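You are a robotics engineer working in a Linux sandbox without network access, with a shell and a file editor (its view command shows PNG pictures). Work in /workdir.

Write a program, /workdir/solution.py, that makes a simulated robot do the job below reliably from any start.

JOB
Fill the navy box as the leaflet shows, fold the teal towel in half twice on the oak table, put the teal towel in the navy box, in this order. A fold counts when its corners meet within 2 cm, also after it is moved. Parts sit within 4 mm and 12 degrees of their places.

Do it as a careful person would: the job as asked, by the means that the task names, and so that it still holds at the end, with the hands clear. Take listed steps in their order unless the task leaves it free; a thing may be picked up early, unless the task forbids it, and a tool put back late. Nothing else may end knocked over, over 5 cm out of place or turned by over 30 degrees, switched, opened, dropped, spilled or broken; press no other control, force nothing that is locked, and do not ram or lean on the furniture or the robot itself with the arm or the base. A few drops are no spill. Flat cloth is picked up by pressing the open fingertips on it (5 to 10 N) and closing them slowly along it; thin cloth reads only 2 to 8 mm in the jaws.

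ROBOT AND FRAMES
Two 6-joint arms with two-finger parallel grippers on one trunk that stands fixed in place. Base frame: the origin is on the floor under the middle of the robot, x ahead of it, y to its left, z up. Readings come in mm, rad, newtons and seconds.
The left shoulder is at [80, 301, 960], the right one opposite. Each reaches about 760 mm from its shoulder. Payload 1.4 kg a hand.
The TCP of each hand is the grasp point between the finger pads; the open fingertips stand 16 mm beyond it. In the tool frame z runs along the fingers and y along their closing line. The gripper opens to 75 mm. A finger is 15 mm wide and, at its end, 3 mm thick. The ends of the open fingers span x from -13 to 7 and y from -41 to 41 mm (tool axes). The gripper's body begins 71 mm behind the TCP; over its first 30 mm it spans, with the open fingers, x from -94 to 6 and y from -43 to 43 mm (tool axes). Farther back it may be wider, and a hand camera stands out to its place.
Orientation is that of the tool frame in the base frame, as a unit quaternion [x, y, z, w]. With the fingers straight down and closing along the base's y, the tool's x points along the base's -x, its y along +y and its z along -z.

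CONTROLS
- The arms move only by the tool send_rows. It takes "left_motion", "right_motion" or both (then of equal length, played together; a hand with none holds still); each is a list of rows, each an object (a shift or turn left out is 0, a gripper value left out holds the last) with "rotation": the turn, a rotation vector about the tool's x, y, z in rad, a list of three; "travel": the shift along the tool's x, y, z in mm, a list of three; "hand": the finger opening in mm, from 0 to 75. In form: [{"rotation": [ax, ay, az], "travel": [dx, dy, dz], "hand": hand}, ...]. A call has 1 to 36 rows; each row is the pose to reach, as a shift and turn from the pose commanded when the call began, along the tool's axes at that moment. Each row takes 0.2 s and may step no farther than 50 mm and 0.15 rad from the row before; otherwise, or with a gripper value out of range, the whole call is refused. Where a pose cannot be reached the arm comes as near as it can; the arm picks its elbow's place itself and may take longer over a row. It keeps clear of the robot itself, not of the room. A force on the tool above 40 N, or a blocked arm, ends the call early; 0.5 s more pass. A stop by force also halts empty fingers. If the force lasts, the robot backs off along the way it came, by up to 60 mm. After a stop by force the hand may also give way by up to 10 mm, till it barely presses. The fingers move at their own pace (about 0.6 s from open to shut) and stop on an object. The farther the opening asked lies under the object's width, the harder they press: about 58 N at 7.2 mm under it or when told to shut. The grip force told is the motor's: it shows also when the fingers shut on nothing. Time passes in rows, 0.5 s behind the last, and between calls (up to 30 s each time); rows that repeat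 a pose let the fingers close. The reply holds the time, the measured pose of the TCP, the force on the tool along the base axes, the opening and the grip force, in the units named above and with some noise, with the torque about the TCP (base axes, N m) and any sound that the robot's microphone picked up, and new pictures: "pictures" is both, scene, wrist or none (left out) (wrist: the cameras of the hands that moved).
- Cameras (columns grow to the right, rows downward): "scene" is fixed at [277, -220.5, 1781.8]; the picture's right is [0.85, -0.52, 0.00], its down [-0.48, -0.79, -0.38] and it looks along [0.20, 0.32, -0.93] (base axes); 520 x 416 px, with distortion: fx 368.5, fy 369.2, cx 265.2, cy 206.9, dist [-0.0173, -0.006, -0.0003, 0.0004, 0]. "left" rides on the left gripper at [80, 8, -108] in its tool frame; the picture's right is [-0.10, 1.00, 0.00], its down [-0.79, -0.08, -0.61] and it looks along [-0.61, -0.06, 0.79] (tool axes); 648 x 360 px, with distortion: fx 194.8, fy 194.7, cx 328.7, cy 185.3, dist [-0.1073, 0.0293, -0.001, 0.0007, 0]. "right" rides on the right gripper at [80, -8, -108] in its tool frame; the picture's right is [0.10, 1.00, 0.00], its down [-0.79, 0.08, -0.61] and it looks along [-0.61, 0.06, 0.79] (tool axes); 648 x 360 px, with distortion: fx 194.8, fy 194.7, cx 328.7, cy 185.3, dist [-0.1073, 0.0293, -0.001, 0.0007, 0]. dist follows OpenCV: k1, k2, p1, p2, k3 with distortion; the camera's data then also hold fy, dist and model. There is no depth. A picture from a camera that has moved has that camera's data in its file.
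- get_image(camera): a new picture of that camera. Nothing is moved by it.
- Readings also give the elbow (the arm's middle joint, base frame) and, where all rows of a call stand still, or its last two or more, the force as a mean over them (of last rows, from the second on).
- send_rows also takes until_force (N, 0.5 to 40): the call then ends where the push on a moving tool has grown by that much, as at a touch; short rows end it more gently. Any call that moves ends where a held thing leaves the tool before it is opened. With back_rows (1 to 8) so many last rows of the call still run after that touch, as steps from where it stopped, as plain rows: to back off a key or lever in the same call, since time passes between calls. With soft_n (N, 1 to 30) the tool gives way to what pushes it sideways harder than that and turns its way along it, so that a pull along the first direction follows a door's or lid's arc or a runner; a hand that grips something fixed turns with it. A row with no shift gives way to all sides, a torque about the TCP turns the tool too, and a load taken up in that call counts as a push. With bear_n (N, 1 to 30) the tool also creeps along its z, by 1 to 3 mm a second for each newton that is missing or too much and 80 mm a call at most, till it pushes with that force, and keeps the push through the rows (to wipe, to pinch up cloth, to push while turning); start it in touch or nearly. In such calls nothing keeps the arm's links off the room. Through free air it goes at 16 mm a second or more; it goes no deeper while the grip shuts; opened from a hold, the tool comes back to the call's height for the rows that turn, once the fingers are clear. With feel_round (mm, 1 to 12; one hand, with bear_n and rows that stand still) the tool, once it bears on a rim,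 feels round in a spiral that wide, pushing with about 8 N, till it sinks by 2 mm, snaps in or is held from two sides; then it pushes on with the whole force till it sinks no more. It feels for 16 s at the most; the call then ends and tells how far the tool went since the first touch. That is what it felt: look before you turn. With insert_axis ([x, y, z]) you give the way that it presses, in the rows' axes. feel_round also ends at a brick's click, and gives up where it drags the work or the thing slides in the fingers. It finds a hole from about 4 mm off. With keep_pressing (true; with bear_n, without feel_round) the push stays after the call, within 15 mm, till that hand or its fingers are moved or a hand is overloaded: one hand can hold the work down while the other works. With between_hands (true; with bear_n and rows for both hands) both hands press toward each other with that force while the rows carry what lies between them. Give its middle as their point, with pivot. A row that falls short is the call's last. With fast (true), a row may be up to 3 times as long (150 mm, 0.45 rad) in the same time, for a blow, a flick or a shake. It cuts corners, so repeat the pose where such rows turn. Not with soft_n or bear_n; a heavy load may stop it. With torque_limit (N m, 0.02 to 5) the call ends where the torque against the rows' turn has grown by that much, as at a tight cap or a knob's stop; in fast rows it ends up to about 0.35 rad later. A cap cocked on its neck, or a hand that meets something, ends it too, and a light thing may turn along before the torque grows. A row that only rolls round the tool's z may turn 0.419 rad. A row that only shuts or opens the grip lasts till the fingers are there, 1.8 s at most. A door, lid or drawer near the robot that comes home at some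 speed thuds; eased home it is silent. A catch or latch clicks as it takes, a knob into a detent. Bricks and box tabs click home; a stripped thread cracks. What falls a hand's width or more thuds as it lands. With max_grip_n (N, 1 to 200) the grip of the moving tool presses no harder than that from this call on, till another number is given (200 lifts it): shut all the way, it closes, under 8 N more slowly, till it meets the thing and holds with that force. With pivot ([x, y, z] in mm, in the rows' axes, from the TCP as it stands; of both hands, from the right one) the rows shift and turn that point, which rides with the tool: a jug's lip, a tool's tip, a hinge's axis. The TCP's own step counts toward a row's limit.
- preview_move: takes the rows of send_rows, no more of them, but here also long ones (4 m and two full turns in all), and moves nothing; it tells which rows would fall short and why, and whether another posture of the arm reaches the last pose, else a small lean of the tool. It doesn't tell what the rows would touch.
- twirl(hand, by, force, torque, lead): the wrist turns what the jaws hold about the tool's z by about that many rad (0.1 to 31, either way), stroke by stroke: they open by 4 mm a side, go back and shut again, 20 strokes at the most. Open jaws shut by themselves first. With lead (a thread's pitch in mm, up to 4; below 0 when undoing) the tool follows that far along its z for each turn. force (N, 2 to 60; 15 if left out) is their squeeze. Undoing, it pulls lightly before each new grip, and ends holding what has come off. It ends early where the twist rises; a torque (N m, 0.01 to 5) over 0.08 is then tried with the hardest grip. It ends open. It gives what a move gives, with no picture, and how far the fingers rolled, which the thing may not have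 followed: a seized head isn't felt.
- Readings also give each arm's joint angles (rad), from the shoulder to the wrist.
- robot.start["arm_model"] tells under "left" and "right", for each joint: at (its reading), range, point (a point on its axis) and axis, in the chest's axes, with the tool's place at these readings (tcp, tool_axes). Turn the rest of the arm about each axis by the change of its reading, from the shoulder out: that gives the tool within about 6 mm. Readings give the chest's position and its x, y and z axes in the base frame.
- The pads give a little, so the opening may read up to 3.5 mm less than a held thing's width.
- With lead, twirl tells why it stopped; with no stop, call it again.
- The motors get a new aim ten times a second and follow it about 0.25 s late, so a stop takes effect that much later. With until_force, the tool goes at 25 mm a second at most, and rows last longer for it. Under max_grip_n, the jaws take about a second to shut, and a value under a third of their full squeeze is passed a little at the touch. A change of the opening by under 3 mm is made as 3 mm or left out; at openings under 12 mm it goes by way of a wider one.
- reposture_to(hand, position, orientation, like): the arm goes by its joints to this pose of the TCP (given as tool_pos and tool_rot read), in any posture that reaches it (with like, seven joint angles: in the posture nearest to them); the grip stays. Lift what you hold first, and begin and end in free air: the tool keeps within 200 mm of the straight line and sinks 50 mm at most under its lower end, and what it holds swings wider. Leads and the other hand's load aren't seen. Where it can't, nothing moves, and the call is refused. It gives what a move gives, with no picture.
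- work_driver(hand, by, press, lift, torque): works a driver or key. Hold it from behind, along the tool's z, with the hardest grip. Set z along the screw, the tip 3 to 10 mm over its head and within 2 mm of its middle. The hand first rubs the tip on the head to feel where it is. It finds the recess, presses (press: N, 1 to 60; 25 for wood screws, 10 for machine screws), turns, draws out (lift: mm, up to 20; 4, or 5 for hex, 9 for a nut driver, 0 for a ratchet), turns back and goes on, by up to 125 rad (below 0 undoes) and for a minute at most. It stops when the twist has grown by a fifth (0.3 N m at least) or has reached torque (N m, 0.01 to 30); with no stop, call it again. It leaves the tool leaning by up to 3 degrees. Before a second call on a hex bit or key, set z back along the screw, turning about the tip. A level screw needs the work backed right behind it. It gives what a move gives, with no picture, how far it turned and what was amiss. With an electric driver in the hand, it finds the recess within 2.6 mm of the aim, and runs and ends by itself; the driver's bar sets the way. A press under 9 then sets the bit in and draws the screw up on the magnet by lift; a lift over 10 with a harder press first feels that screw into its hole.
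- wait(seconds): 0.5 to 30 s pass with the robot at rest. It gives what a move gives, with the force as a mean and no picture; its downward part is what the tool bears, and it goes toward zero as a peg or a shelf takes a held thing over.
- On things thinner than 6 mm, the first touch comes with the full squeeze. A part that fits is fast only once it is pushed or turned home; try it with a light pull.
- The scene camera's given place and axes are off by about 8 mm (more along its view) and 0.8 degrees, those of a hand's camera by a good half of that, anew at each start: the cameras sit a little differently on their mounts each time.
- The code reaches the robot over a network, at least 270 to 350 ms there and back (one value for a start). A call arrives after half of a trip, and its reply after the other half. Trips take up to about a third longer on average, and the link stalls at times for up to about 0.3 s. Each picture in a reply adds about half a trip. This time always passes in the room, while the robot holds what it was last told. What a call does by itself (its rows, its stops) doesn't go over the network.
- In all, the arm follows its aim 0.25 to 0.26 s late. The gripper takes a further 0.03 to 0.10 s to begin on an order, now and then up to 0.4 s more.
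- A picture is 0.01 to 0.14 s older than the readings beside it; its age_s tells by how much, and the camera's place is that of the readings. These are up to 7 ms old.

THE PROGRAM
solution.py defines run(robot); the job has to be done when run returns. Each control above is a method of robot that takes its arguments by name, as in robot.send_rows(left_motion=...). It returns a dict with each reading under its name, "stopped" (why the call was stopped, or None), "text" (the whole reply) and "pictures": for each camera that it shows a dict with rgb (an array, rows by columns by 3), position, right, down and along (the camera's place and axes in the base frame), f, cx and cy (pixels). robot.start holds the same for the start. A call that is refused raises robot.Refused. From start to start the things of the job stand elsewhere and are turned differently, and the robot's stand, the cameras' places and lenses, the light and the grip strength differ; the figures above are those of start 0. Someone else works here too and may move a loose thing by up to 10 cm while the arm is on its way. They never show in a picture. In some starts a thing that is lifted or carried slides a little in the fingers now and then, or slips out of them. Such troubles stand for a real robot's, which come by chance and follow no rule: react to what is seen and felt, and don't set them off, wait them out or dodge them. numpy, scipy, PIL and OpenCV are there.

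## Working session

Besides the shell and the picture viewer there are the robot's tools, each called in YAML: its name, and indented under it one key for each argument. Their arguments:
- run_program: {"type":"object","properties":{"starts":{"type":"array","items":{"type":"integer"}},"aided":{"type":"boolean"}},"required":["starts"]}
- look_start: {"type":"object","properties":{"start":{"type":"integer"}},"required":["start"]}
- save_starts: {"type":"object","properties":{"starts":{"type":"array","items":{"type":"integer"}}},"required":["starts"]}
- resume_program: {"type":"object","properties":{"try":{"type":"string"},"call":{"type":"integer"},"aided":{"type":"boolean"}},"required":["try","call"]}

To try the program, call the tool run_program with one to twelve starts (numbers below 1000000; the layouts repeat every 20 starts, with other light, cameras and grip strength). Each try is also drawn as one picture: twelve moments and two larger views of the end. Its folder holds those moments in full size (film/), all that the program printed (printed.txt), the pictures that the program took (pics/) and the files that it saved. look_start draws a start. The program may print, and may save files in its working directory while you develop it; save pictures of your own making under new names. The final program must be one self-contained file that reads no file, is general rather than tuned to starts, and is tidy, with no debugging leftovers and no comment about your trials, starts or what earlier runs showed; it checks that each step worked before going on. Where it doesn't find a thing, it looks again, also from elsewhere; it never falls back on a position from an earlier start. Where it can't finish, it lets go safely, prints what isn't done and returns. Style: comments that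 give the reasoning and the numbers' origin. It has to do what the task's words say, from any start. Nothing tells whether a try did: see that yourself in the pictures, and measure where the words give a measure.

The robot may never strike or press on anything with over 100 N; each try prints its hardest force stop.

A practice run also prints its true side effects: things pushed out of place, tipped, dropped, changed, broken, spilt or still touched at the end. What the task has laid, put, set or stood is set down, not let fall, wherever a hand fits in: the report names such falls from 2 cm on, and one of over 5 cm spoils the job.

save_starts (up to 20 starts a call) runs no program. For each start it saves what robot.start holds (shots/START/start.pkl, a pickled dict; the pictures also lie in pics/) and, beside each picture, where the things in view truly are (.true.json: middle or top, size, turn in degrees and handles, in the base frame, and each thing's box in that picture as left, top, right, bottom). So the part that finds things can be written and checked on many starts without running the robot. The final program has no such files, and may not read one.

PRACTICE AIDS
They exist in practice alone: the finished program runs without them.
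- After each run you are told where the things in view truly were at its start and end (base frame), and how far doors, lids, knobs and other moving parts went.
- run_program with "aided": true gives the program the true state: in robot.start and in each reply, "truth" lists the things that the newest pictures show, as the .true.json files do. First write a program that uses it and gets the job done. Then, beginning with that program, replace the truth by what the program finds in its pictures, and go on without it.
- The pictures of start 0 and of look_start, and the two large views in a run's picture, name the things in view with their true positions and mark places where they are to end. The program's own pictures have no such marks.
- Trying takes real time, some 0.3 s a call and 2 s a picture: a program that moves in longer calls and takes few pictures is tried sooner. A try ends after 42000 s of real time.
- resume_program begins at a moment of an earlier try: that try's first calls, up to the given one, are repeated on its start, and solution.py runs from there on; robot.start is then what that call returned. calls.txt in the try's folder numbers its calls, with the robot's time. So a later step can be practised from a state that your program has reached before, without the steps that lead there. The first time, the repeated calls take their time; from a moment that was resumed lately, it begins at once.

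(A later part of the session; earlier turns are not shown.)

```bash
cd /workdir && ls && wc -l src/*
```

```text
dev
exp
pics
runs
shots
solution.py
src
start0
view
    14 src/00_head.py
   160 src/10_geometry.py
   243 src/20_view.py
    78 src/25_things.py
   203 src/30_survey.py
   114 src/35_find.py
   249 src/40_rig.py
   214 src/50_bench.py
   138 src/60_balls.py
   242 src/65_parts.py
   155 src/70_block.py
   186 src/75_cloth.py
   240 src/80_towel.py
    34 src/90_run.py
  2270 total
```

```bash
cd /workdir && cat src/75_cloth.py src/80_towel.py
```

```text
# ---------------------------------------------------------------- seeing and holding cloth

class Lost(Exception):
    """The towel is not where it was thought to be, or no longer in the fingers."""


def rim_of_cloth(inner, outer):
    """Green less 0.9 of red is zero on wood, lit or shaded, so shadows make no edge."""
    step = (inner - outer) @ [-0.9, 1.0, 0.0]
    return step * 2, is_teal(inner) & ~is_teal(outer) & ~is_pale(outer) & (step > 10)


def with_stripes(teal, cell):
    """A map of teal cells, with the towel's white stripes (13 mm wide) filled in."""
    span = 2 * round(11 / cell) + 1
    return cv2.morphologyEx(np.uint8(teal), cv2.MORPH_CLOSE, np.ones((span, span), np.uint8)) > 0


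def cloth_outline(view, rise):
    """The smallest oblong round the cloth in a picture, `rise` over the table: its pose, with x
    away from the robot, its size and the share of it that is filled. None if there is too little."""
    teal = ndimage.binary_opening(is_teal(view.colours(view.project(TABLE_MAP + UP * rise))), np.ones((2, 2)))
    patches = ndimage.label(with_stripes(teal, CELL))[0]
    cells = TABLE_MAP[patches == np.bincount(patches[patches > 0], minlength=1).argmax()]
    if not 0.15 < len(cells) * CELL ** 2 / TOWEL_SIZE.prod() < 1.3:
        return None
    middle, size, degrees = cv2.minAreaRect(np.float32(cells[:, :2]))
    quarters = round(degrees / 90)
    size = np.array(size)[::-1 if quarters % 2 else 1] + CELL / 2
    pose = Pose([*middle, TABLE_Z], about_z(math.radians(degrees - 90 * quarters)))
    return pose, size, len(cells) * CELL ** 2 / size.prod()


def cloth_corner(view, frame, corner, reach):
    """A corner of the towel's outline, or None. It is sought within reach of `corner`, which is
    given in a frame that has the towel round its origin."""
    signs = np.sign(corner[:2])
    # Roughly, it is where cloth fills a square and bare strips lie beyond two of its sides.
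    offsets, at = (grid(size, 2.0).reshape(size + 1, -1, 3) for size in (reach + 40, 40))
    offsets = offsets * [*signs, 1]
    points = frame @ (corner + offsets)
    pixels = view.project(points)
    shown, cloth = view.inside(pixels) & ~view.behind_hand(points), with_stripes(is_teal(view.colours(pixels)), 2.0)
    shares = np.array([cv2.filter2D(np.float32(layer & shown), -1, np.float32(area / area.sum()))[20:-20, 20:-20]
                       for layer, area in ((cloth, within(at, -13, (26, 26))),
                                           (~cloth, within(at, (4, -20), (8, 40))),
                                           (~cloth, within(at, (-20, 9), (40, 18))))])
    score = shares.sum(0) * (shares.min(0) > 0.6)
    if score.max() < 2.3:
        return None
    rough = corner + offsets[20:-20, 20:-20].reshape(-1, 3)[score.argmax()]

    def draw(values):
        """The two edges up to 6 cm from the corner; values are its shift and their turns."""
        tip = rough + [values[0], values[1], 0]
        edges = []
        for axis, angle in enumerate(values[2:]):
            along, out = (about_z(angle)[:, k] * signs[k] for k in (axis, 1 - axis))
            edges.append(Outline.line(tip - along * 6, tip - along * 60, 24, out))
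        return Outline.joined(edges).placed(frame).drawn(view)

    fit = fit_edges(view, draw, [4, 4, 0.08, 0.08], rim_of_cloth, (8, 4, 2))
    return frame @ (rough + [fit.values[0], fit.values[1], 0])


def between(left, right):
    """The level pose midway between two points, with its y toward the left one."""
    return Pose((left + right) / 2, about_z(math.atan2(right[0] - left[0], left[1] - right[1])))


def through(poses):
    """A path through these poses."""
    def path(share):
        k = min(int(share * (len(poses) - 1)), len(poses) - 2)
        return poses[k].blend(poses[k + 1], share * (len(poses) - 1) - k)
    return path


class Pinch:
    """One hand's hold on a side edge of the towel. The inner finger presses on the cloth and
    stands still, so that the rest lies as it lay, while the outer one sweeps the edge up to it.
    The hand is placed by a spot: a level pose at the inner fingertip, facing away from the robot."""

    # By the number of layers: the opening, how far in the inner finger stands, the push (N) and
    # the steepest tilt. The hand tilts so that the outer finger is on the table, below them all.
    WAYS = {1: (40.0, 36.0, 7.0, 0.07), 2: (68.0, 58.0, 8.0, 0.42), 4: (62.0, 52.0, 10.0, 0.42)}
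    STIFFNESS = 0.7  # N for each mm that the aim lies beyond a touch

    def __init__(self, arm, inward, layers):
        self.arm, self.inward, self.layers = arm, inward, layers  # inward: 1 or -1, along the spot's y
        self.lean = self.heading = 0.0
        self.inset = None  # from the towel's near corner to the inner fingertip
        self.origin = None  # the spot where it took hold
        self.opening, self.bite, self.push, self.steepest = self.WAYS[layers]
        self.step = 0.8 * layers * LAYER if layers > 1 else 1.0  # a finger squeezes a pile by a fifth
        self.level = TABLE_Z + max(4.0, layers * LAYER / 2 + 1)
        self.width = {1: 4.0, 2: 8.0, 4: 12.0}[layers]

    def finger(self, opening):
        """The inner fingertip's lowest corner, in the tool's frame."""
        return np.array([6.0 if self.lean > 0.05 else -4.0, self.inward * opening / 2, 16.0])

    @property
    def tip(self):
        return self.arm.pose @ self.finger(self.width)

    def pose(self, spot, tilt=0.0, opening=None):
        R = spot.R @ about_z(self.heading) @ about_x(self.inward * tilt) @ hand_axes(0, self.lean)
        return holding(spot.p, R, self.finger(opening or self.width))

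    def astride(self, spot, opening):
        opening = max(opening, self.width + 3)
        tilt = min(math.asin(min(self.step / opening, 1)), self.steepest)
        return self.pose(spot.at_height(TABLE_Z + max(4, opening * math.sin(tilt) + 1)), tilt, opening)

    def spot(self, corner):
        """Where the inner finger belongs, for the pose of the towel's corner."""
        return (corner @ Pose(self.inset)).at_height(self.level)

    def plan(self, corner, depths):
        """Choose how far behind the corner to pinch, with a lean and a heading that the arm can
        take there. Gives their cost."""
        ways = itertools.product(depths, np.arange(-0.6, 0.7, 0.05), (0.0, 0.2, -0.2, 0.4, -0.4, 0.6, -0.6))
        for cost, depth, self.lean, self.heading in sorted(
                (way[0] / 15 + abs(way[1] - 0.2) + 4 * abs(way[2]), *way) for way in ways):
            self.inset = np.array([depth, self.inward * self.bite * math.cos(self.heading), 0])
            spot = self.spot(corner)
            poses = self.astride(spot, self.opening), self.astride(spot, 0)
            if min(map(self.arm.slack, poses)) > REACH_MARGIN:
                return cost
        return math.inf

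    def held(self):
        return 1.4 < self.arm.opening < self.width + 8

    def take(self, corner):
        """Come down beside the corner, press and close."""
        arm, spot = self.arm, self.spot(corner)
        self.origin, start = spot, self.astride(spot, self.opening)
        arm.move(start.raised(42), 20)
        arm.settle(start.raised(42), 1.5, 9)
        arm.move(start.raised(-3), 10)
        for _ in range(2):
            if arm.force[2] < self.push - 1.2:
                arm.droop[5] -= (self.push - arm.force[2]) / self.STIFFNESS
                arm.play([arm.wanted] * 2)
        self.inset = (corner.inv() @ (arm.pose @ self.finger(arm.opening))) * [1, 1, 0]
        # Fingers that have stopped high stand on something else, and must not close.
        if arm.pose.p[2] < start.p[2] + 9:
            droop = arm.droop
            # The robot stops if the cloth slips a little as it bunches up; then go on closing.
            for _ in range(3):
                openings = list(np.arange(arm.opening - 4, 3, -4)) + [0, 0]
                arm.droop = droop
                if arm.play([arm.row(self.astride(spot, opening).raised(-3)) for opening in openings],
                            openings, max_grip_n=200):
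                    break
        arm.droop = np.zeros(6)
        # Each thickness reads 3 mm. With too few, the lower layer would be left behind.
        if not self.held() or self.layers > 1 and arm.opening < 6.8:
            raise Lost

    def rows(self, spots):
        """Rows for spots that may be tilted about their x."""
        tilts = [math.asin(spot.R[2, 1]) for spot in spots]
        poses = [self.pose(spot @ Pose(R=about_x(-tilt)), tilt) for spot, tilt in zip(spots, tilts)]
        return [self.arm.row(self.arm.eased(pose, self.finger(self.width), 0.02)) for pose in poses]

    def release(self, *steps):
        """A track that lets go. Each step gives the opening, and how far the inner finger is by
        then to have gone outward and up."""
        arm = self.arm
        start = arm.rig.survey.tool(arm.side, arm.wanted)
        away = unit(start.R[:, 1] * [1, 1, 0]) * -self.inward
        steps = np.array([(self.width, 0, 0), *steps], float)
        openings, outs, ups = np.vstack([np.linspace(a, b, 5)[1:] for a, b in zip(steps, steps[1:])]).T
        poses = [start.shifted(away * ((opening - self.width) / 2 + out) + UP * up)
                 for opening, out, up in zip(openings, outs, ups)]
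        return [arm.row(arm.eased(pose, margin=0.0)) for pose in poses], openings

    def rise(self):
        """A track that lifts the open fingers clear."""
        arm = self.arm
        return arm.line(arm.wanted, arm.row(arm.eased(arm.pose.raised(80))), 15), None


# ---------------------------------------------------------------- folding the towel

def tilted(spot, tilt):
    return spot @ Pose(R=about_x(tilt))


class Folder:
    """Folds the towel and lays it in the bay. Its frames have x away from the robot."""

    STRETCH = 12.0  # the hands pull this far apart, so that the hem between them hangs straight
    # Turning two layers over pushes the inner one 2 cm beyond the outer (pi times the thickness),
    # and carrying the stack draws its lowest layer back by 1 cm. So the first fold lays its upper
    # layer this far to the right, and the second stops this far short.
    SHEAR = -9.0
    SHORT = 2.0

    def __init__(self, bench):
        self.bench, self.rig = bench, bench.rig
        self.frame, self.size = bench.towel, TOWEL_SIZE  # the oblong round the towel
        self.pinches = []

    def find(self):
        """Look for the towel anew. An arm may hide a part of it, so the fullest outline counts."""
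        best = None
        for view in self.bench.overviews():
            outline = cloth_outline(view, 2 * LAYER)
            if outline and (best is None or outline[2] > best[2]):
                best = outline
            if best and best[2] > 0.85:
                break
        if best is None:
            raise Trouble("cannot find the towel")
        self.frame, self.size, _ = best

    def corner(self, pinch):
        """The near corner on a pinch's side, in the towel's frame."""
        return np.r_[self.size * [-0.5, -0.5 * pinch.inward], LAYER * pinch.layers / 2]

    def hover(self, pinch, depths):
        corner = self.frame @ Pose(self.corner(pinch))
        if pinch.plan(corner, depths) == math.inf:
            raise Trouble("the towel lies out of reach")
        pose = pinch.astride(pinch.spot(corner), pinch.opening).raised(70)
        pinch.arm.travel(pinch.arm.eased(pose), pinch.opening)

    def sight(self, pinch):
        """The pose of the corner below a hovering hand, as that arm's readings need it."""
        view = pinch.arm.look()
        seen = cloth_corner(view, self.frame, self.corner(pinch), 30)
        if seen is None:
            raise Lost
        return Pose(pinch.arm.needs(view, seen), self.frame.R)

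    def take(self, pinch, depths):
        self.hover(pinch, depths)
        corner = self.sight(pinch)
        if pinch.plan(corner, depths) == math.inf:
            raise Trouble("the towel lies out of reach")
        self.pinches.append(pinch)
        pinch.take(corner)
        return pinch.spot(corner)

    def carry(self, poses, speed, offsets=None):
        """Move the pinches as one through these poses, each at its offset. After a stop that
        leaves the cloth in the fingers, they go on from where they are."""
        way, offsets = paced(through(poses), speed), offsets or [np.zeros(3)]
        tracks = {pinch.arm: pinch.rows([pose @ Pose(offset) for pose in way])
                  for pinch, offset in zip(self.pinches, offsets)}
        for _ in range(3):
            whole = self.rig.play({arm: (rows, 0) for arm, rows in tracks.items()})
            if not all(pinch.held() for pinch in self.pinches):
                raise Lost
            if whole:
                return
            reached = sum(np.linalg.norm(np.array(rows) - arm.joints, axis=1) for arm, rows in tracks.items()).argmin()
            tracks = {arm: rows[reached:] for arm, rows in tracks.items()}

    def let_go(self, *steps):
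        self.rig.play({pinch.arm: pinch.release(*steps) for pinch in self.pinches})
        self.rig.play({pinch.arm: pinch.rise() for pinch in self.pinches})
        self.pinches = []

    def put_down(self):
        """Give up: what the hands still hold is laid down where they took it."""
        tracks = {pinch.arm: (pinch.arm.line(pinch.arm.wanted, pinch.rows([pinch.origin.raised(12)])[0], 14), 0)
                  for pinch in self.pinches if pinch.held()}
        if tracks:
            self.rig.play(tracks)
        if self.pinches:
            self.let_go((52, 0, 0))

    def turner(self, bed):
        """The cost of turning the once folded towel's right end over, and the pinch for it."""
        ends = [bed @ Pose([0, y, 0]) for y in (90, -TOWEL_SIZE[1] / 2)]
        pinches = [Pinch(arm, 1, 2) for arm in self.rig.arms.values()]
        return min(((sum(pinch.plan(end, (60,)) for end in ends), pinch) for pinch in pinches), key=lambda way: way[0])

    def bed(self):
        """Where the middle of the once folded towel's near edge is to lie: square to the box,
        7 cm or more beside it as suits the arms' reach, and no nearer than the box's wall, which
        is sure to be on the table."""
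        box = self.bench.box
        x, y, _ = box @ [28 - BOX_SIZE[0] / 2, BOX_SIZE[1] / 2 + 70 + TOWEL_SIZE[1] / 2, 0]
        return min((Pose([max(x, 313), y + more, TABLE_Z], about_z(box.yaw)) for more in range(0, 101, 25)),
                   key=lambda bed: self.turner(bed)[0] + Pinch(self.bench.filler, 1, 4).plan(bed, (70,)) / 2)

    def foot(self, guess, reach):
        """The frame of the hanging towel's lower edge, as it lies on the table, or None.
        Each hand's camera sights the corner on its side."""
        frame, ends, shifts = (guess @ Pose([70, 0, 0])).at_height(TABLE_Z), [], []
        for pinch in self.pinches:
            view, corner = pinch.arm.look(), np.array([-70, -pinch.inward * TOWEL_SIZE[1] / 2, LAYER / 2])
            seen = cloth_corner(view, frame, corner, reach)
            if seen is not None:
                ends.append(pinch.arm.needs(view, seen))
                shifts.append((ends[-1] - frame @ corner) * [1, 1, 0])
        if len(ends) == 2:
            return between(*ends).at_height(guess.p[2])
        return guess.shifted(shifts[0]) if ends else None

    def first_fold(self):
        """Both hands lift the near edge till the towel hangs. They set the other edge down
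        toward the robot, lay the lower half out ahead of it and bring their edge back on top."""
        pinches = [Pinch(self.rig.left, -1, 1), Pinch(self.rig.right, 1, 1)]
        for pinch in pinches:
            self.take(pinch, (12, 26, 40))
        ends = [pinch.tip - self.frame.R[:, 0] * pinch.inset[0] for pinch in pinches]
        start, bed = (frame.at_height(pinches[0].level) for frame in (between(*ends), self.bed() @ Pose([-28, 15, 0])))

        def way(frame, *points):
            return [frame @ Pose([x, 0, z]) for x, z in points]

        def carry(poses, speed, stretch=self.STRETCH):
            half = (norm(ends[0] - ends[1]) + stretch) / 2
            self.carry(poses, speed, [[pinch.inset[0], -pinch.inward * half, 0] for pinch in pinches])
            return poses[-1:]

        last = carry(way(start, (0, 0), (0, 30)), 15, 0.0)
        last = carry(last + way(start, (40, 120), (90, 200), (70, 262), (40, 285)) + way(bed, (-57, 285)), 28)
        self.rig.robot.wait(seconds=1.5)  # the swinging dies down
        last = carry(last + way(bed, (-57, 245), (-22, 222), (33, 195), (98, 145)), 14)
        # The cameras see little behind the hands, so the foot may only show on the way back.
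        foot, reach = bed @ Pose([20, -10, 0]), 90
        for points in (((92, 125), (76, 115), (54, 98)), ((34, 76),), ()):
            seen = self.foot(foot, reach)
            if seen is not None:
                foot, reach = seen, 40
            if points:
                last = carry(last + way(foot, *points), 14)
        if reach > 40:
            raise Lost
        middle = (pinches[0].inset[1] + pinches[1].inset[1]) / 2
        carry(last + way(foot @ Pose([0, middle - self.SHEAR, 0]), (12, 50), (0, 20), (0, 14)), 8)
        # Each pinch leaves an arch that holds 12 mm of cloth; the inner fingers stroke it out.
        self.let_go((60, 0, 0), (60, 0, -16), (75, -32, -16), (75, -32, -16), (50, 8, -16), (50, 8, -16), (50, 8, 12))

    def second_fold(self):
        """One hand takes the strip's left end and turns it over onto the right end."""
        pinch = self.turner(self.frame @ Pose([-70, 0, 0]))[1]
        arm = pinch.arm
        self.bench.make_way_for(arm)
        start = self.take(pinch, (60,))
        left = np.array([-70, 190, LAYER])

        def goal(corner):
            return (Pose(corner, start.R) @ Pose(pinch.inset * [1, -1, 1] + [3, -self.SHORT, 0])).at_height(pinch.level)

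        def arc(degrees, tilt):
            angle, radius = math.radians(degrees), norm(end.p - start.p) / 2
            return tilted(start.blend(end, (1 - math.cos(angle)) / 2).raised(0.9 * radius * math.sin(angle)), tilt)

        end = goal(self.frame @ left)
        way = [arc(0, pinch.steepest), arc(10, pinch.steepest), arc(30, 0.31), arc(55, 0.25), arc(75, 0.2),
               arc(95, 0.2), arc(115, 0.2), arc(130, 0.2)]
        self.carry(way, 14)
        view = arm.look()
        seen = cloth_corner(view, self.frame, left, 30)
        if seen is not None:
            end = goal(arm.needs(view, seen))
        self.carry(way[-1:] + [arc(155, 0.2), tilted(end.raised(30), 0.2), tilted(end.raised(16), 0.2)], 10)
        self.let_go((40, -32, 0))

    def lay_in_box(self):
        """The stack is pinched at its bend, far from its corners, and drawn over the box's wall.
        Its open end trails behind, where the layers' own weight keeps them together."""
        bench = self.bench
        pinch = Pinch(bench.filler, 1, 4)
        bench.make_way_for(pinch.arm)
        start = self.take(pinch, (70,))

        def way(frame, *points):
            return [tilted(frame @ Pose([0, y, z]), tilt) for y, z, tilt in points]

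        last = way(start, (0, 0, pinch.steepest), (0, 25, 0.4))
        self.carry(last, 10)
        for _ in range(4):
            before = bench.box
            box = bench.watch(pinch.arm, "box")[1] or before
            if len(last) == 3 and norm(box.p - before.p) < 10:
                break
            last = last[-1:] * 2 + way(self.bay(pinch, box), (225, 50, 0.4))
            self.carry(last, 14)
        self.carry(last[-1:] + way(self.bay(pinch, box), (170, 70, 0.4), (70, 70, 0.4), (10, 45, 0.3), (-4, 22, 0.2)), 11)
        self.let_go((56, 0, 0))

    def bay(self, pinch, box):
        """The spot at which a pinch has the stack in the middle of the bay."""
        return pinch.spot(box @ Pose(BAY_MIDDLE - [*TOWEL_SIZE / 4, 0])).at_height(TABLE_Z + BOX_FLOOR + 8)

    def boxed(self):
        """Whether the towel's outline lies within the bay (196 by 238 mm), as far as can be seen."""
        corners = self.bench.box.inv() @ (self.frame @ (np.r_[self.size, 0] * grid(1, 1) / 2))
        return within(corners, BAY_MIDDLE[:2], (216, 258)).all()

    def finish(self):
        """The towel's outline tells which step is due, and so whether the last one worked.
        Halved, a side comes out up to 2 cm longer, for the bend and the wavy hem."""
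        for _ in range(9):
            self.find()
            halved = self.size < TOWEL_SIZE / 2 + [22, 35]
            if halved.all() and not self.boxed():
                self.bench.find_again("box")
            if self.boxed():
                return
            try:
                if halved.all():
                    self.lay_in_box()
                elif self.size[1] < TOWEL_SIZE[1] - 70:
                    raise Trouble("the towel lies crumpled")
                elif halved[0]:
                    self.second_fold()
                else:
                    self.first_fold()
            except Lost:
                pass
            finally:
                self.put_down()
        raise Trouble("the towel could not be handled")
```

```bash
cd /workdir && cat src/00_head.py src/40_rig.py src/50_bench.py
```

```text
"""Fill the golf gift box as its leaflet shows, fold the towel twice and lay it in the box.

Lengths are in mm and angles in rad, in the robot's base frame.
"""
import itertools
import math
import re
from functools import partial

import cv2
import numpy as np
from scipy import ndimage
from scipy.optimize import least_squares
from scipy.spatial.transform import Rotation


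# ---------------------------------------------------------------- moving the arms

ROW_SHIFT = 38.0  # mm and
ROW_TURN = 0.12   # rad to a row, which leaves room for the lead under the limits of 50 and 0.15
MAX_ROWS = 36
WIDE_OPEN = 75.0
# Dry friction leaves a moving joint about this far behind its aim.
JOINT_LAG = np.array([0.0025, 0.0065, 0.006, 0.0035, 0.002, 0.002])
SAFE_Z = TABLE_Z + 120  # the TCP's height at which the fingers clear the tees by 2 cm
REACH_MARGIN = 0.06     # rad to spare in every joint


class Trouble(Exception):
    """A step that could not be done; the text says which."""


def paced(path, speed):
    """Poses, a row apart, along path(share). The pace builds up and dies down over two rows,
    as the soft joints would swing after a sudden start."""
    shares = np.linspace(0, 1, 41)
    poses = [path(share) for share in shares]
    steps = np.array([a.twist_to(b) for a, b in zip(poses, poses[1:])])
    cost = np.r_[0, np.cumsum(np.maximum(np.linalg.norm(steps[:, :3], axis=1) / ROW_TURN,
                                         np.linalg.norm(steps[:, 3:], axis=1) / speed) + 1e-9)]
    pace = np.ones(math.ceil(cost[-1]) + (cost[-1] > 1))
    if len(pace) > 2:
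        pace[[0, -1]] = 0.5
    return [path(share) for share in np.interp(np.cumsum(pace) / pace.sum() * cost[-1], cost, shares)]


def holding(point, R, at):
    """The tool pose with axes R that brings its own point `at` to a point."""
    return Pose(point - R @ at, R)


class Arm:
    """One arm. Its methods take true poses; a row is what the joints should then read."""

    def __init__(self, rig, side):
        self.rig, self.side = rig, side
        self.halted()
        self.adrift = False
        self.barred = []  # joint angles that the robot would not go to, for its own body

    def halted(self):
        """A stop has set the aim to about where the arm is."""
        self.aim = forward(self.side, self.joints)[0]
        self.wanted, self.lead = self.joints, np.zeros(6)
        self.droop = np.zeros(6)  # the twist by which the aim must lie off to bear a load
        self.adrift = True

    def _reading(self, name):
        return self.rig.reply[f"{self.side}_{name}"]

    @property
    def joints(self):
        return joints_of(self.side, self._reading("joint angles"))

    @property
    def pose(self):
        return self.rig.survey.tool(self.side, self.joints)

    @property
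    def opening(self):
        return float(self._reading("gripper_width"))

    @property
    def force(self):
        return np.array(self.rig.reply.get(f"{self.side}_mean force", self._reading("ft_force")))

    def bearing(self, point):
        x, y, _ = point - SHOULDER[self.side]
        return math.atan2(y, x)

    def slack(self, pose):
        q = self.rig.survey.joints_for(self.side, pose)
        return min(joint_slack(q), stand_gap(self.side, q) / 100, *(norm(q - bar) - 0.15 for bar in self.barred))

    def eased(self, pose, about=FINGERTIP, margin=REACH_MARGIN):
        """The pose, leant away from or toward the arm's foot no farther than its reach needs."""
        point = pose @ about
        axis = unit(np.cross(point - SHOULDER[self.side], UP))
        tried = []
        for angle in sorted(np.arange(-30, 65) * 0.02, key=abs):
            leant = holding(point, turn(axis * angle) @ pose.R, about)
            tried.append((self.slack(leant), leant))
            if tried[-1][0] >= margin:
                break
        return max(tried, key=lambda option: option[0])[1]

    def row(self, pose):
        q = self.rig.survey.joints_for(self.side, pose)
        if joint_slack(q) < -0.02:
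            raise Trouble(f"the {self.side} arm cannot reach {np.round(pose.p)}")
        return q

    def line(self, q0, q1, speed=ROW_SHIFT):
        """Rows along a straight line."""
        start, end = forward(self.side, q0)[0], forward(self.side, q1)[0]
        rows = [inverse(self.side, pose) for pose in paced(lambda share: start.blend(end, share), speed)]
        return rows if min(map(joint_slack, rows)) > -0.022 else self.swing(q0, q1, speed)

    def swing(self, q0, q1, speed=ROW_SHIFT):
        """Rows round the arm's foot: bearing, distance, height and the wrist's joints change
        evenly. Unlike a straight line, this stays within reach and within the joints' ranges."""
        side = self.side
        p0, p1 = ((forward(side, q)[0].p - SHOULDER[side]) @ about_z(q[0]) for q in (q0, q1))

        def path(share):
            q = q0 + (q1 - q0) * share
            by_joints = forward(side, q)[0]
            even = Pose(SHOULDER[side] + about_z(q[0]) @ (p0 + (p1 - p0) * share), by_joints.R)
            return by_joints.blend(even, np.clip(joint_slack(inverse(side, even)) / 0.04 + 0.5, 0, 1))

        return [inverse(side, pose) for pose in paced(path, speed)]

    def route(self, pose, height=SAFE_Z):
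        """Rows up to a height, round to above a pose and down to it."""
        now = self.rig.survey.tool(self.side, self.wanted)
        rows = [self.wanted]
        if now.p[2] < height - 5:
            rows += self.line(rows[-1], self.row(self.eased(now.at_height(height))))
        if pose.p[2] < height - 5:
            rows += self.swing(rows[-1], self.row(self.eased(pose.at_height(height))))
            return rows[1:] + self.line(rows[-1], self.row(pose), 25)
        return rows[1:] + self.swing(rows[-1], self.row(pose))

    def aim_for(self, q):
        """The pose to ask for: each joint is led by its lag, the way it is going."""
        self.lead = np.clip(self.lead + (q - self.wanted) * 10, -JOINT_LAG, JOINT_LAG)
        self.wanted = q
        return forward(self.side, q + self.lead)[0].nudged(self.droop)

    def play(self, rows, opening=None, **options):
        return self.rig.play({self: (rows, opening)}, **options)

    def move(self, pose, speed=ROW_SHIFT, opening=None):
        return self.play(self.line(self.wanted, self.row(self.eased(pose, margin=0.0)), speed), opening)

    def travel(self, pose, opening=None, height=SAFE_Z):
        self.droop = np.zeros(6)
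        whole = self.play(self.route(pose, height), opening)
        if whole and self.adrift:
            self.anchor()
        return whole

    def grip(self, opening, **options):
        """Work the fingers. The lead is taken back, or the joints would creep on toward it."""
        self.lead = np.zeros(6)
        return self.play([self.wanted], opening, **options)

    def anchor(self):
        """Rows count from the last aim, which a stop leaves unknown by some millimetres.
        A move by the joints to where the arm already is sets it anew."""
        q = self.joints
        aim = forward(self.side, q)[0]
        try:
            self.rig.reply = self.rig.robot.reposture_to(
                hand=self.side, position=aim.p.tolist(), like=list(self._reading("joint angles")),
                orientation=Rotation.from_matrix(aim.R).as_quat().tolist())
        except self.rig.robot.Refused:
            return
        self.aim, self.wanted, self.lead, self.adrift = aim, q, np.zeros(6), False

    def settle(self, pose, within, back=0.0):
        """In free air: if the TCP has missed its place, aim off by as much. Friction holds a
        joint that is to turn back, so for fine work the hand comes down again from `back`."""
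        miss = self.pose.twist_to(pose)
        if norm(miss[3:]) > within:
            self.droop = self.droop + miss
            high, low = self.row(self.eased(pose.raised(back), margin=0.0)), self.wanted
            self.play([high, high] + self.line(high, low, 5))

    def approach(self, pose, speed, within=2.0):
        """Lower the open fingers round a thing. Tells whether they got there freely: closing on
        something that they stand on would wedge them with great force."""
        if not self.move(pose, speed) or self.force[2] > 4 and self.pose.p[2] > pose.p[2] + 3:
            return False
        if norm(self.pose.p - pose.p) < 9:
            self.settle(pose, within, 9)
        return norm(self.pose.p - pose.p) < 4.5

    def set_down(self):
        """Lower what the fingers hold till it touches, let go and rise."""
        if self._reading("finger_force") > 5:
            self.droop = np.zeros(6)
            low = self.row(self.eased(self.pose.at_height(TABLE_Z + 18)))
            self.play(self.line(self.wanted, low, 5), 0, until_force=8)
            self.grip(min(self.opening + 24, WIDE_OPEN))
            self.move(self.pose.raised(60), 15)

    def needs(self, view, seen):
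        """A point or pose in a picture just taken, as this arm's readings need it."""
        return self.pose @ view.tool.inv() @ seen

    def look(self):
        return self.rig.look(self.side)


class Rig:
    """The robot, its last reply and what has been learnt about its errors."""

    def __init__(self, robot):
        self.robot = robot
        self.reply = robot.start
        self.survey = Survey()
        self.left, self.right = Arm(self, "left"), Arm(self, "right")
        self.arms = {"left": self.left, "right": self.right}

    def play(self, tracks, **options):
        """Send each arm its rows and its opening, one number or one to a row. The shorter
        track waits at its end. Tells whether all rows were run."""
        steps, last = [], {arm: arm.aim for arm in tracks}
        for k in range(max(len(rows) for rows, _ in tracks.values())):
            aims = {arm: arm.aim_for(rows[min(k, len(rows) - 1)]) for arm, (rows, _) in tracks.items()}
            twists = [last[arm].twist_to(aims[arm]) for arm in tracks]
            pieces = 1 + int(max(max(norm(t[:3]) / 0.145, norm(t[3:]) / 48) for t in twists))
            steps += [(k, {arm: last[arm].blend(aims[arm], (n + 1) / pieces) for arm in tracks})
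                      for n in range(pieces)]
            last = aims
        for first in range(0, len(steps), MAX_ROWS):
            chunk = steps[first:first + MAX_ROWS]
            motions = {}
            for arm, (_, opening) in tracks.items():
                rows = motions[f"{arm.side}_motion"] = []
                for k, aims in chunk:
                    step = arm.aim.inv() @ aims[arm]
                    rows.append({"rotation": turn_vector(step.R).tolist(), "travel": step.p.tolist()})
                    if opening is not None:
                        rows[-1]["hand"] = float(np.ravel(opening)[min(k, np.size(opening) - 1)])
                arm.aim = chunk[-1][1][arm]
            self.reply = self.robot.send_rows(**motions, **options)
            for arm in tracks:
                if re.search(f"{arm.side} hand out of reach.*robot's body", self.reply["text"]):
                    arm.barred.append(arm.joints)
            if self.reply["stopped"] or "out of reach" in self.reply["text"]:
                # A stop holds both arms where they are, also one that had no rows.
                for arm in self.arms.values() if self.reply["stopped"] else tracks:
                    arm.halted()
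                return False
        return True

    def look(self, name):
        view = View(name, self.robot.get_image(camera=name)["pictures"][name])
        if name != "scene":
            view.joints, view.opening = self.arms[name].joints, self.arms[name].opening
        return self.survey.place(view)


# ---------------------------------------------------------------- keeping track of the table

def box_distance(points, pose, low, high):
    """Distance of points from a box that spans low to high in the frame of a pose."""
    local = pose.inv() @ points
    return np.linalg.norm(np.maximum(np.maximum(low - local, local - high), 0), axis=-1)


def hand_spheres(opening):
    """Spheres round the upper fingers, the gripper's body and the camera: x, y, z, radius."""
    fingers = [(x, sign * (opening / 2 + radius / 2), z, radius) for sign in (1, -1)
               for x, z, radius in ((-1, 8, 8), (-7, -12, 13), (-16, -42, 20))]
    body = [(x, y, -90, 22) for x in (-15, -72) for y in (-22, 22)]
    return np.array(fingers + body + [(88, 0, -118, 26)], float)


class Bench:
    """Where the things stand, kept up to date from the pictures, and how to get at them."""

    def __init__(self, robot):
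        self.rig = Rig(robot)
        self.survey = self.rig.survey
        self.marks = {}    # the box and the block
        self.balls = {}    # each ball's middle
        self.towel = None  # the open towel's pose
        self.filler = self.fetcher = None  # the arm on the box's side, and the other

    @property
    def box(self):
        return self.marks["box"].pose

    @property
    def block(self):
        return self.marks["block"].pose

    def raised_hand(self, arm, bearing, distance):
        """A pose 22 cm over the table, from which the hand's camera overlooks much of it."""
        return arm.eased(Pose(SHOULDER[arm.side] + about_z(bearing) @ [distance, 0, 0], hand_axes(bearing, 0.25)))

    def park(self, *arms, bearing=1.0):
        """Fold arms back to their own sides, out of each other's way and the scene camera's."""
        tracks = {}
        for arm in arms or self.rig.arms.values():
            pose = self.raised_hand(arm, bearing if arm.side == "left" else -bearing, 270)
            if norm(arm.pose.p - pose.p) > 40:
                tracks[arm] = (arm.route(pose), None)
        if tracks:
            self.rig.play(tracks)

    def make_way_for(self, arm):
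        other = self.rig.right if arm is self.rig.left else self.rig.left
        self.park(other)

    def overviews(self):
        """Pictures of the whole table, from ever other places."""
        self.park()
        yield self.rig.look("scene")
        self.park(bearing=0.0)
        yield self.rig.look("scene")
        for arm, outward in ((self.rig.left, 1), (self.rig.right, -1)):
            self.make_way_for(arm)
            for bearing in (0.0, -0.6, 0.6):
                arm.travel(self.raised_hand(arm, bearing * outward, 380), WIDE_OPEN)
                yield arm.look()

    def search(self, finders):
        """Run finders (by the name of their thing) over the overviews until each has a result."""
        found = {}
        for view in self.overviews():
            results = {name: find(view) for name, find in finders.items() if name not in found}
            found.update({name: result for name, result in results.items() if result is not None})
            if len(found) == len(finders):
                return found
        raise Trouble("cannot find the " + " or the ".join(name for name in finders if name not in found))

    def over(self, arm, point, height, heading=0.0, lean=0.0):
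        """A pose from which the camera has a point in clear view, short of the fingertips.
        The heading counts from the arm's bearing."""
        R = hand_axes(arm.bearing(point) + heading, lean)
        sight = np.array([15.0, 0.0, height])
        return arm.eased(holding(point, R, sight), sight)

    def look_round(self):
        """Find all things, then learn each arm's errors from the thing on its side."""
        finders = {"box": find_box, "block": find_block, "towel": lambda view: find_towel(view, TOWEL_SIZE)}
        found = self.search(finders)
        self.towel = found["towel"]
        box_is_left = found["box"].p[1] > found["block"].p[1]
        self.filler, self.fetcher = (self.rig.left, self.rig.right)[::1 if box_is_left else -1]
        self.calibrate(self.filler, "box", found["box"] @ [-90, 0, INSERT_TOP])
        self.calibrate(self.fetcher, "block", found["block"] @ [0, 0, BLOCK_TOP])
        # The scene camera sees both things, which ties the two arms into one frame.
        self.park()
        view = self.rig.look("scene")
        for mark in self.marks.values():
            sighting = mark.spot(view, 60)
            if sighting:
                self.survey.learn(view, mark, *sighting)
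        found = self.search({"towel": finders["towel"],
                             **{colour: partial(find_ball, colour=colour) for colour in BALL_CUPS}})
        self.towel = found.pop("towel")
        self.balls = {colour: self.resting(ball, view.pose.p) for colour, ball in found.items()}

    def resting(self, ball, eye):
        """A ball's distance is hard to see; so move it along the line of sight to where it rests."""
        height = TABLE_Z + BALL_R + LAYER * within(self.towel.inv() @ ball, 0, TOWEL_SIZE)
        if within(self.box.inv() @ ball, 0, BOX_SIZE[:2]):
            on_insert = (self.box.inv() @ ball)[0] < INSERT_END
            height = TABLE_Z + BALL_R + (INSERT_TOP if on_insert else BOX_FLOOR)
        for cup in [self.block @ cup for cup in BLOCK_CUPS] + [self.box @ cup for cup in BALL_CUPS.values()]:
            if norm((ball - cup)[:2]) < 22:
                height = cup[2] + BALL_SEATED
        return eye + (ball - eye) * (height - eye[2]) / (ball - eye)[2]

    def calibrate(self, arm, name, point):
        """Look at a landmark with the wrist turned several ways, so that the joints' errors can
        be told apart; until then the hand may be off by 5 cm, and stays high. Then look at the
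        fingers against the towel."""
        edges, find = LANDMARKS[name]
        self.make_way_for(arm)
        for height, heading, lean in ((190, 0.0, 0.0), (160, 0.9, 0.1), (160, -0.9, 0.1), (190, 0.0, 0.55)):
            arm.travel(self.over(arm, point, height, heading, lean), WIDE_OPEN)
            view = arm.look()
            pose = None if name in self.marks else find(view)
            mark = Landmark(edges, pose) if pose else self.marks.get(name)
            sighting = mark and mark.spot(view, 36, 4 if self.survey.count(arm.side) < 3 else 2)
            if sighting:
                self.marks[name] = mark
                self.survey.learn(view, mark, *sighting)
        if self.survey.count(arm.side) < 2:
            raise Trouble(f"the {arm.side} hand's camera cannot make out the {name}")
        found, side = [], np.sign(point[1] - self.towel.p[1])
        for x, y, heading in ((-60, 60, 0.0), (-50, 20, 0.3), (-80, 40, -0.3), (-30, 0, 0.0),
                              (0, 100, 0.0), (-20, 110, 0.3), (10, 80, -0.3)):
            pose = self.over(arm, self.towel @ [x, y * side, 0], 75, heading, 0.0)
            if arm.slack(pose) < REACH_MARGIN:
                continue
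            arm.travel(pose, WIDE_OPEN, TABLE_Z + 75)
            view = arm.look()
            found += self.survey.sight_fingers(view)
            sighting = self.marks[name].spot(view, 16, 2)
            if sighting:
                self.survey.learn(view, self.marks[name], *sighting)
            if len(found) == 2:
                break
        if found:
            self.survey.shift_camera(arm.side, np.mean(found, 0))

    def watch(self, arm, name):
        """Look at the box or the block from where the arm is. Gives the picture and the thing's
        pose as this arm's readings need it, or None if it is not in sight."""
        view, mark = arm.look(), self.marks[name]
        balls = self.balls.values()
        sighting = mark.spot(view, balls=balls) or mark.spot(view, 24, balls=balls)
        if not sighting:
            pose = LANDMARKS[name][1](view)
            mark = pose and self.landmark(name, pose)
            sighting = mark and mark.spot(view, 16, balls=balls)
            if not sighting:
                return view, None
        found = view.pose @ sighting[0].inv()
        # The arms are known to 3 mm; if the thing is farther off, it has been moved.
        shift = self.marks[name].pose.twist_to(found)
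        if norm(shift[3:5]) > 6 or abs(shift[2]) > 0.03:
            mark = self.landmark(name, found)
        self.marks[name] = mark
        self.survey.learn(view, mark, *sighting)
        return view, arm.needs(view, mark.pose)

    def find_again(self, name):
        """Seek the box or the block in the overviews. They are good to a centimetre, so what
        was known before holds if they agree with it."""
        pose = self.search({name: LANDMARKS[name][1]})[name]
        if norm((pose.p - self.marks[name].pose.p)[:2]) > 20:
            self.marks[name] = self.landmark(name, pose)

    def landmark(self, name, pose):
        """A fresh landmark that stands level, on the table or on the towel."""
        on_cloth = name == "block" and within(self.towel.inv() @ pose.p, 0, TOWEL_SIZE)
        level = Pose(pose.p, about_z(pose.yaw)).at_height(TABLE_Z + LAYER * on_cloth)
        return Landmark(LANDMARKS[name][0], level, Landmark.ON_CLOTH if on_cloth else Landmark.ON_TABLE)

    def visit(self, arm, name, pose_for, opening=None, height=SAFE_Z):
        """Go to a pose that depends on where the box or the block stands, and follow the thing
        if it has been moved. Gives what watch gives, or None twice where the way was cut short."""
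        self.make_way_for(arm)
        for _ in range(4):
            before = self.marks[name].pose
            if not arm.travel(pose_for(before), opening, height):
                return None, None
            view, here = self.watch(arm, name)
            if here is None:
                self.find_again(name)
            elif norm(here.p - before.p) < 12:
                return view, here
        raise Trouble(f"lost sight of the {name}")

    def room(self, pose, opening, but=None):
        """The least distance of the hand from the box, the block and the balls but one."""
        spheres = hand_spheres(opening)
        points = pose @ spheres[:, :3]
        gaps = [points[:, 2] - TABLE_Z,
                box_distance(points, self.box, BOX_SIZE * [-0.5, -0.5, 0], BOX_SIZE * [0.5, 0.5, 0.6]),
                box_distance(points, self.box, np.array([-140, -110, 0]), np.array([-125, 110, 78])),
                box_distance(points, self.block, BLOCK_SIZE * [-0.5, -0.5, 0], BLOCK_SIZE * [0.5, 0.5, 0.7]),
                box_distance(points, self.block, np.array([-116, -57, 0]), np.array([102, -17, 78]))]
        gaps += [np.linalg.norm(points - ball, axis=1) - BALL_R
                 for colour, ball in self.balls.items() if colour != but]
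        return float((np.array(gaps) - spheres[:, 3]).min())


LANDMARKS = {"box": (box_edges, find_box), "block": (block_edges, find_block)}
```

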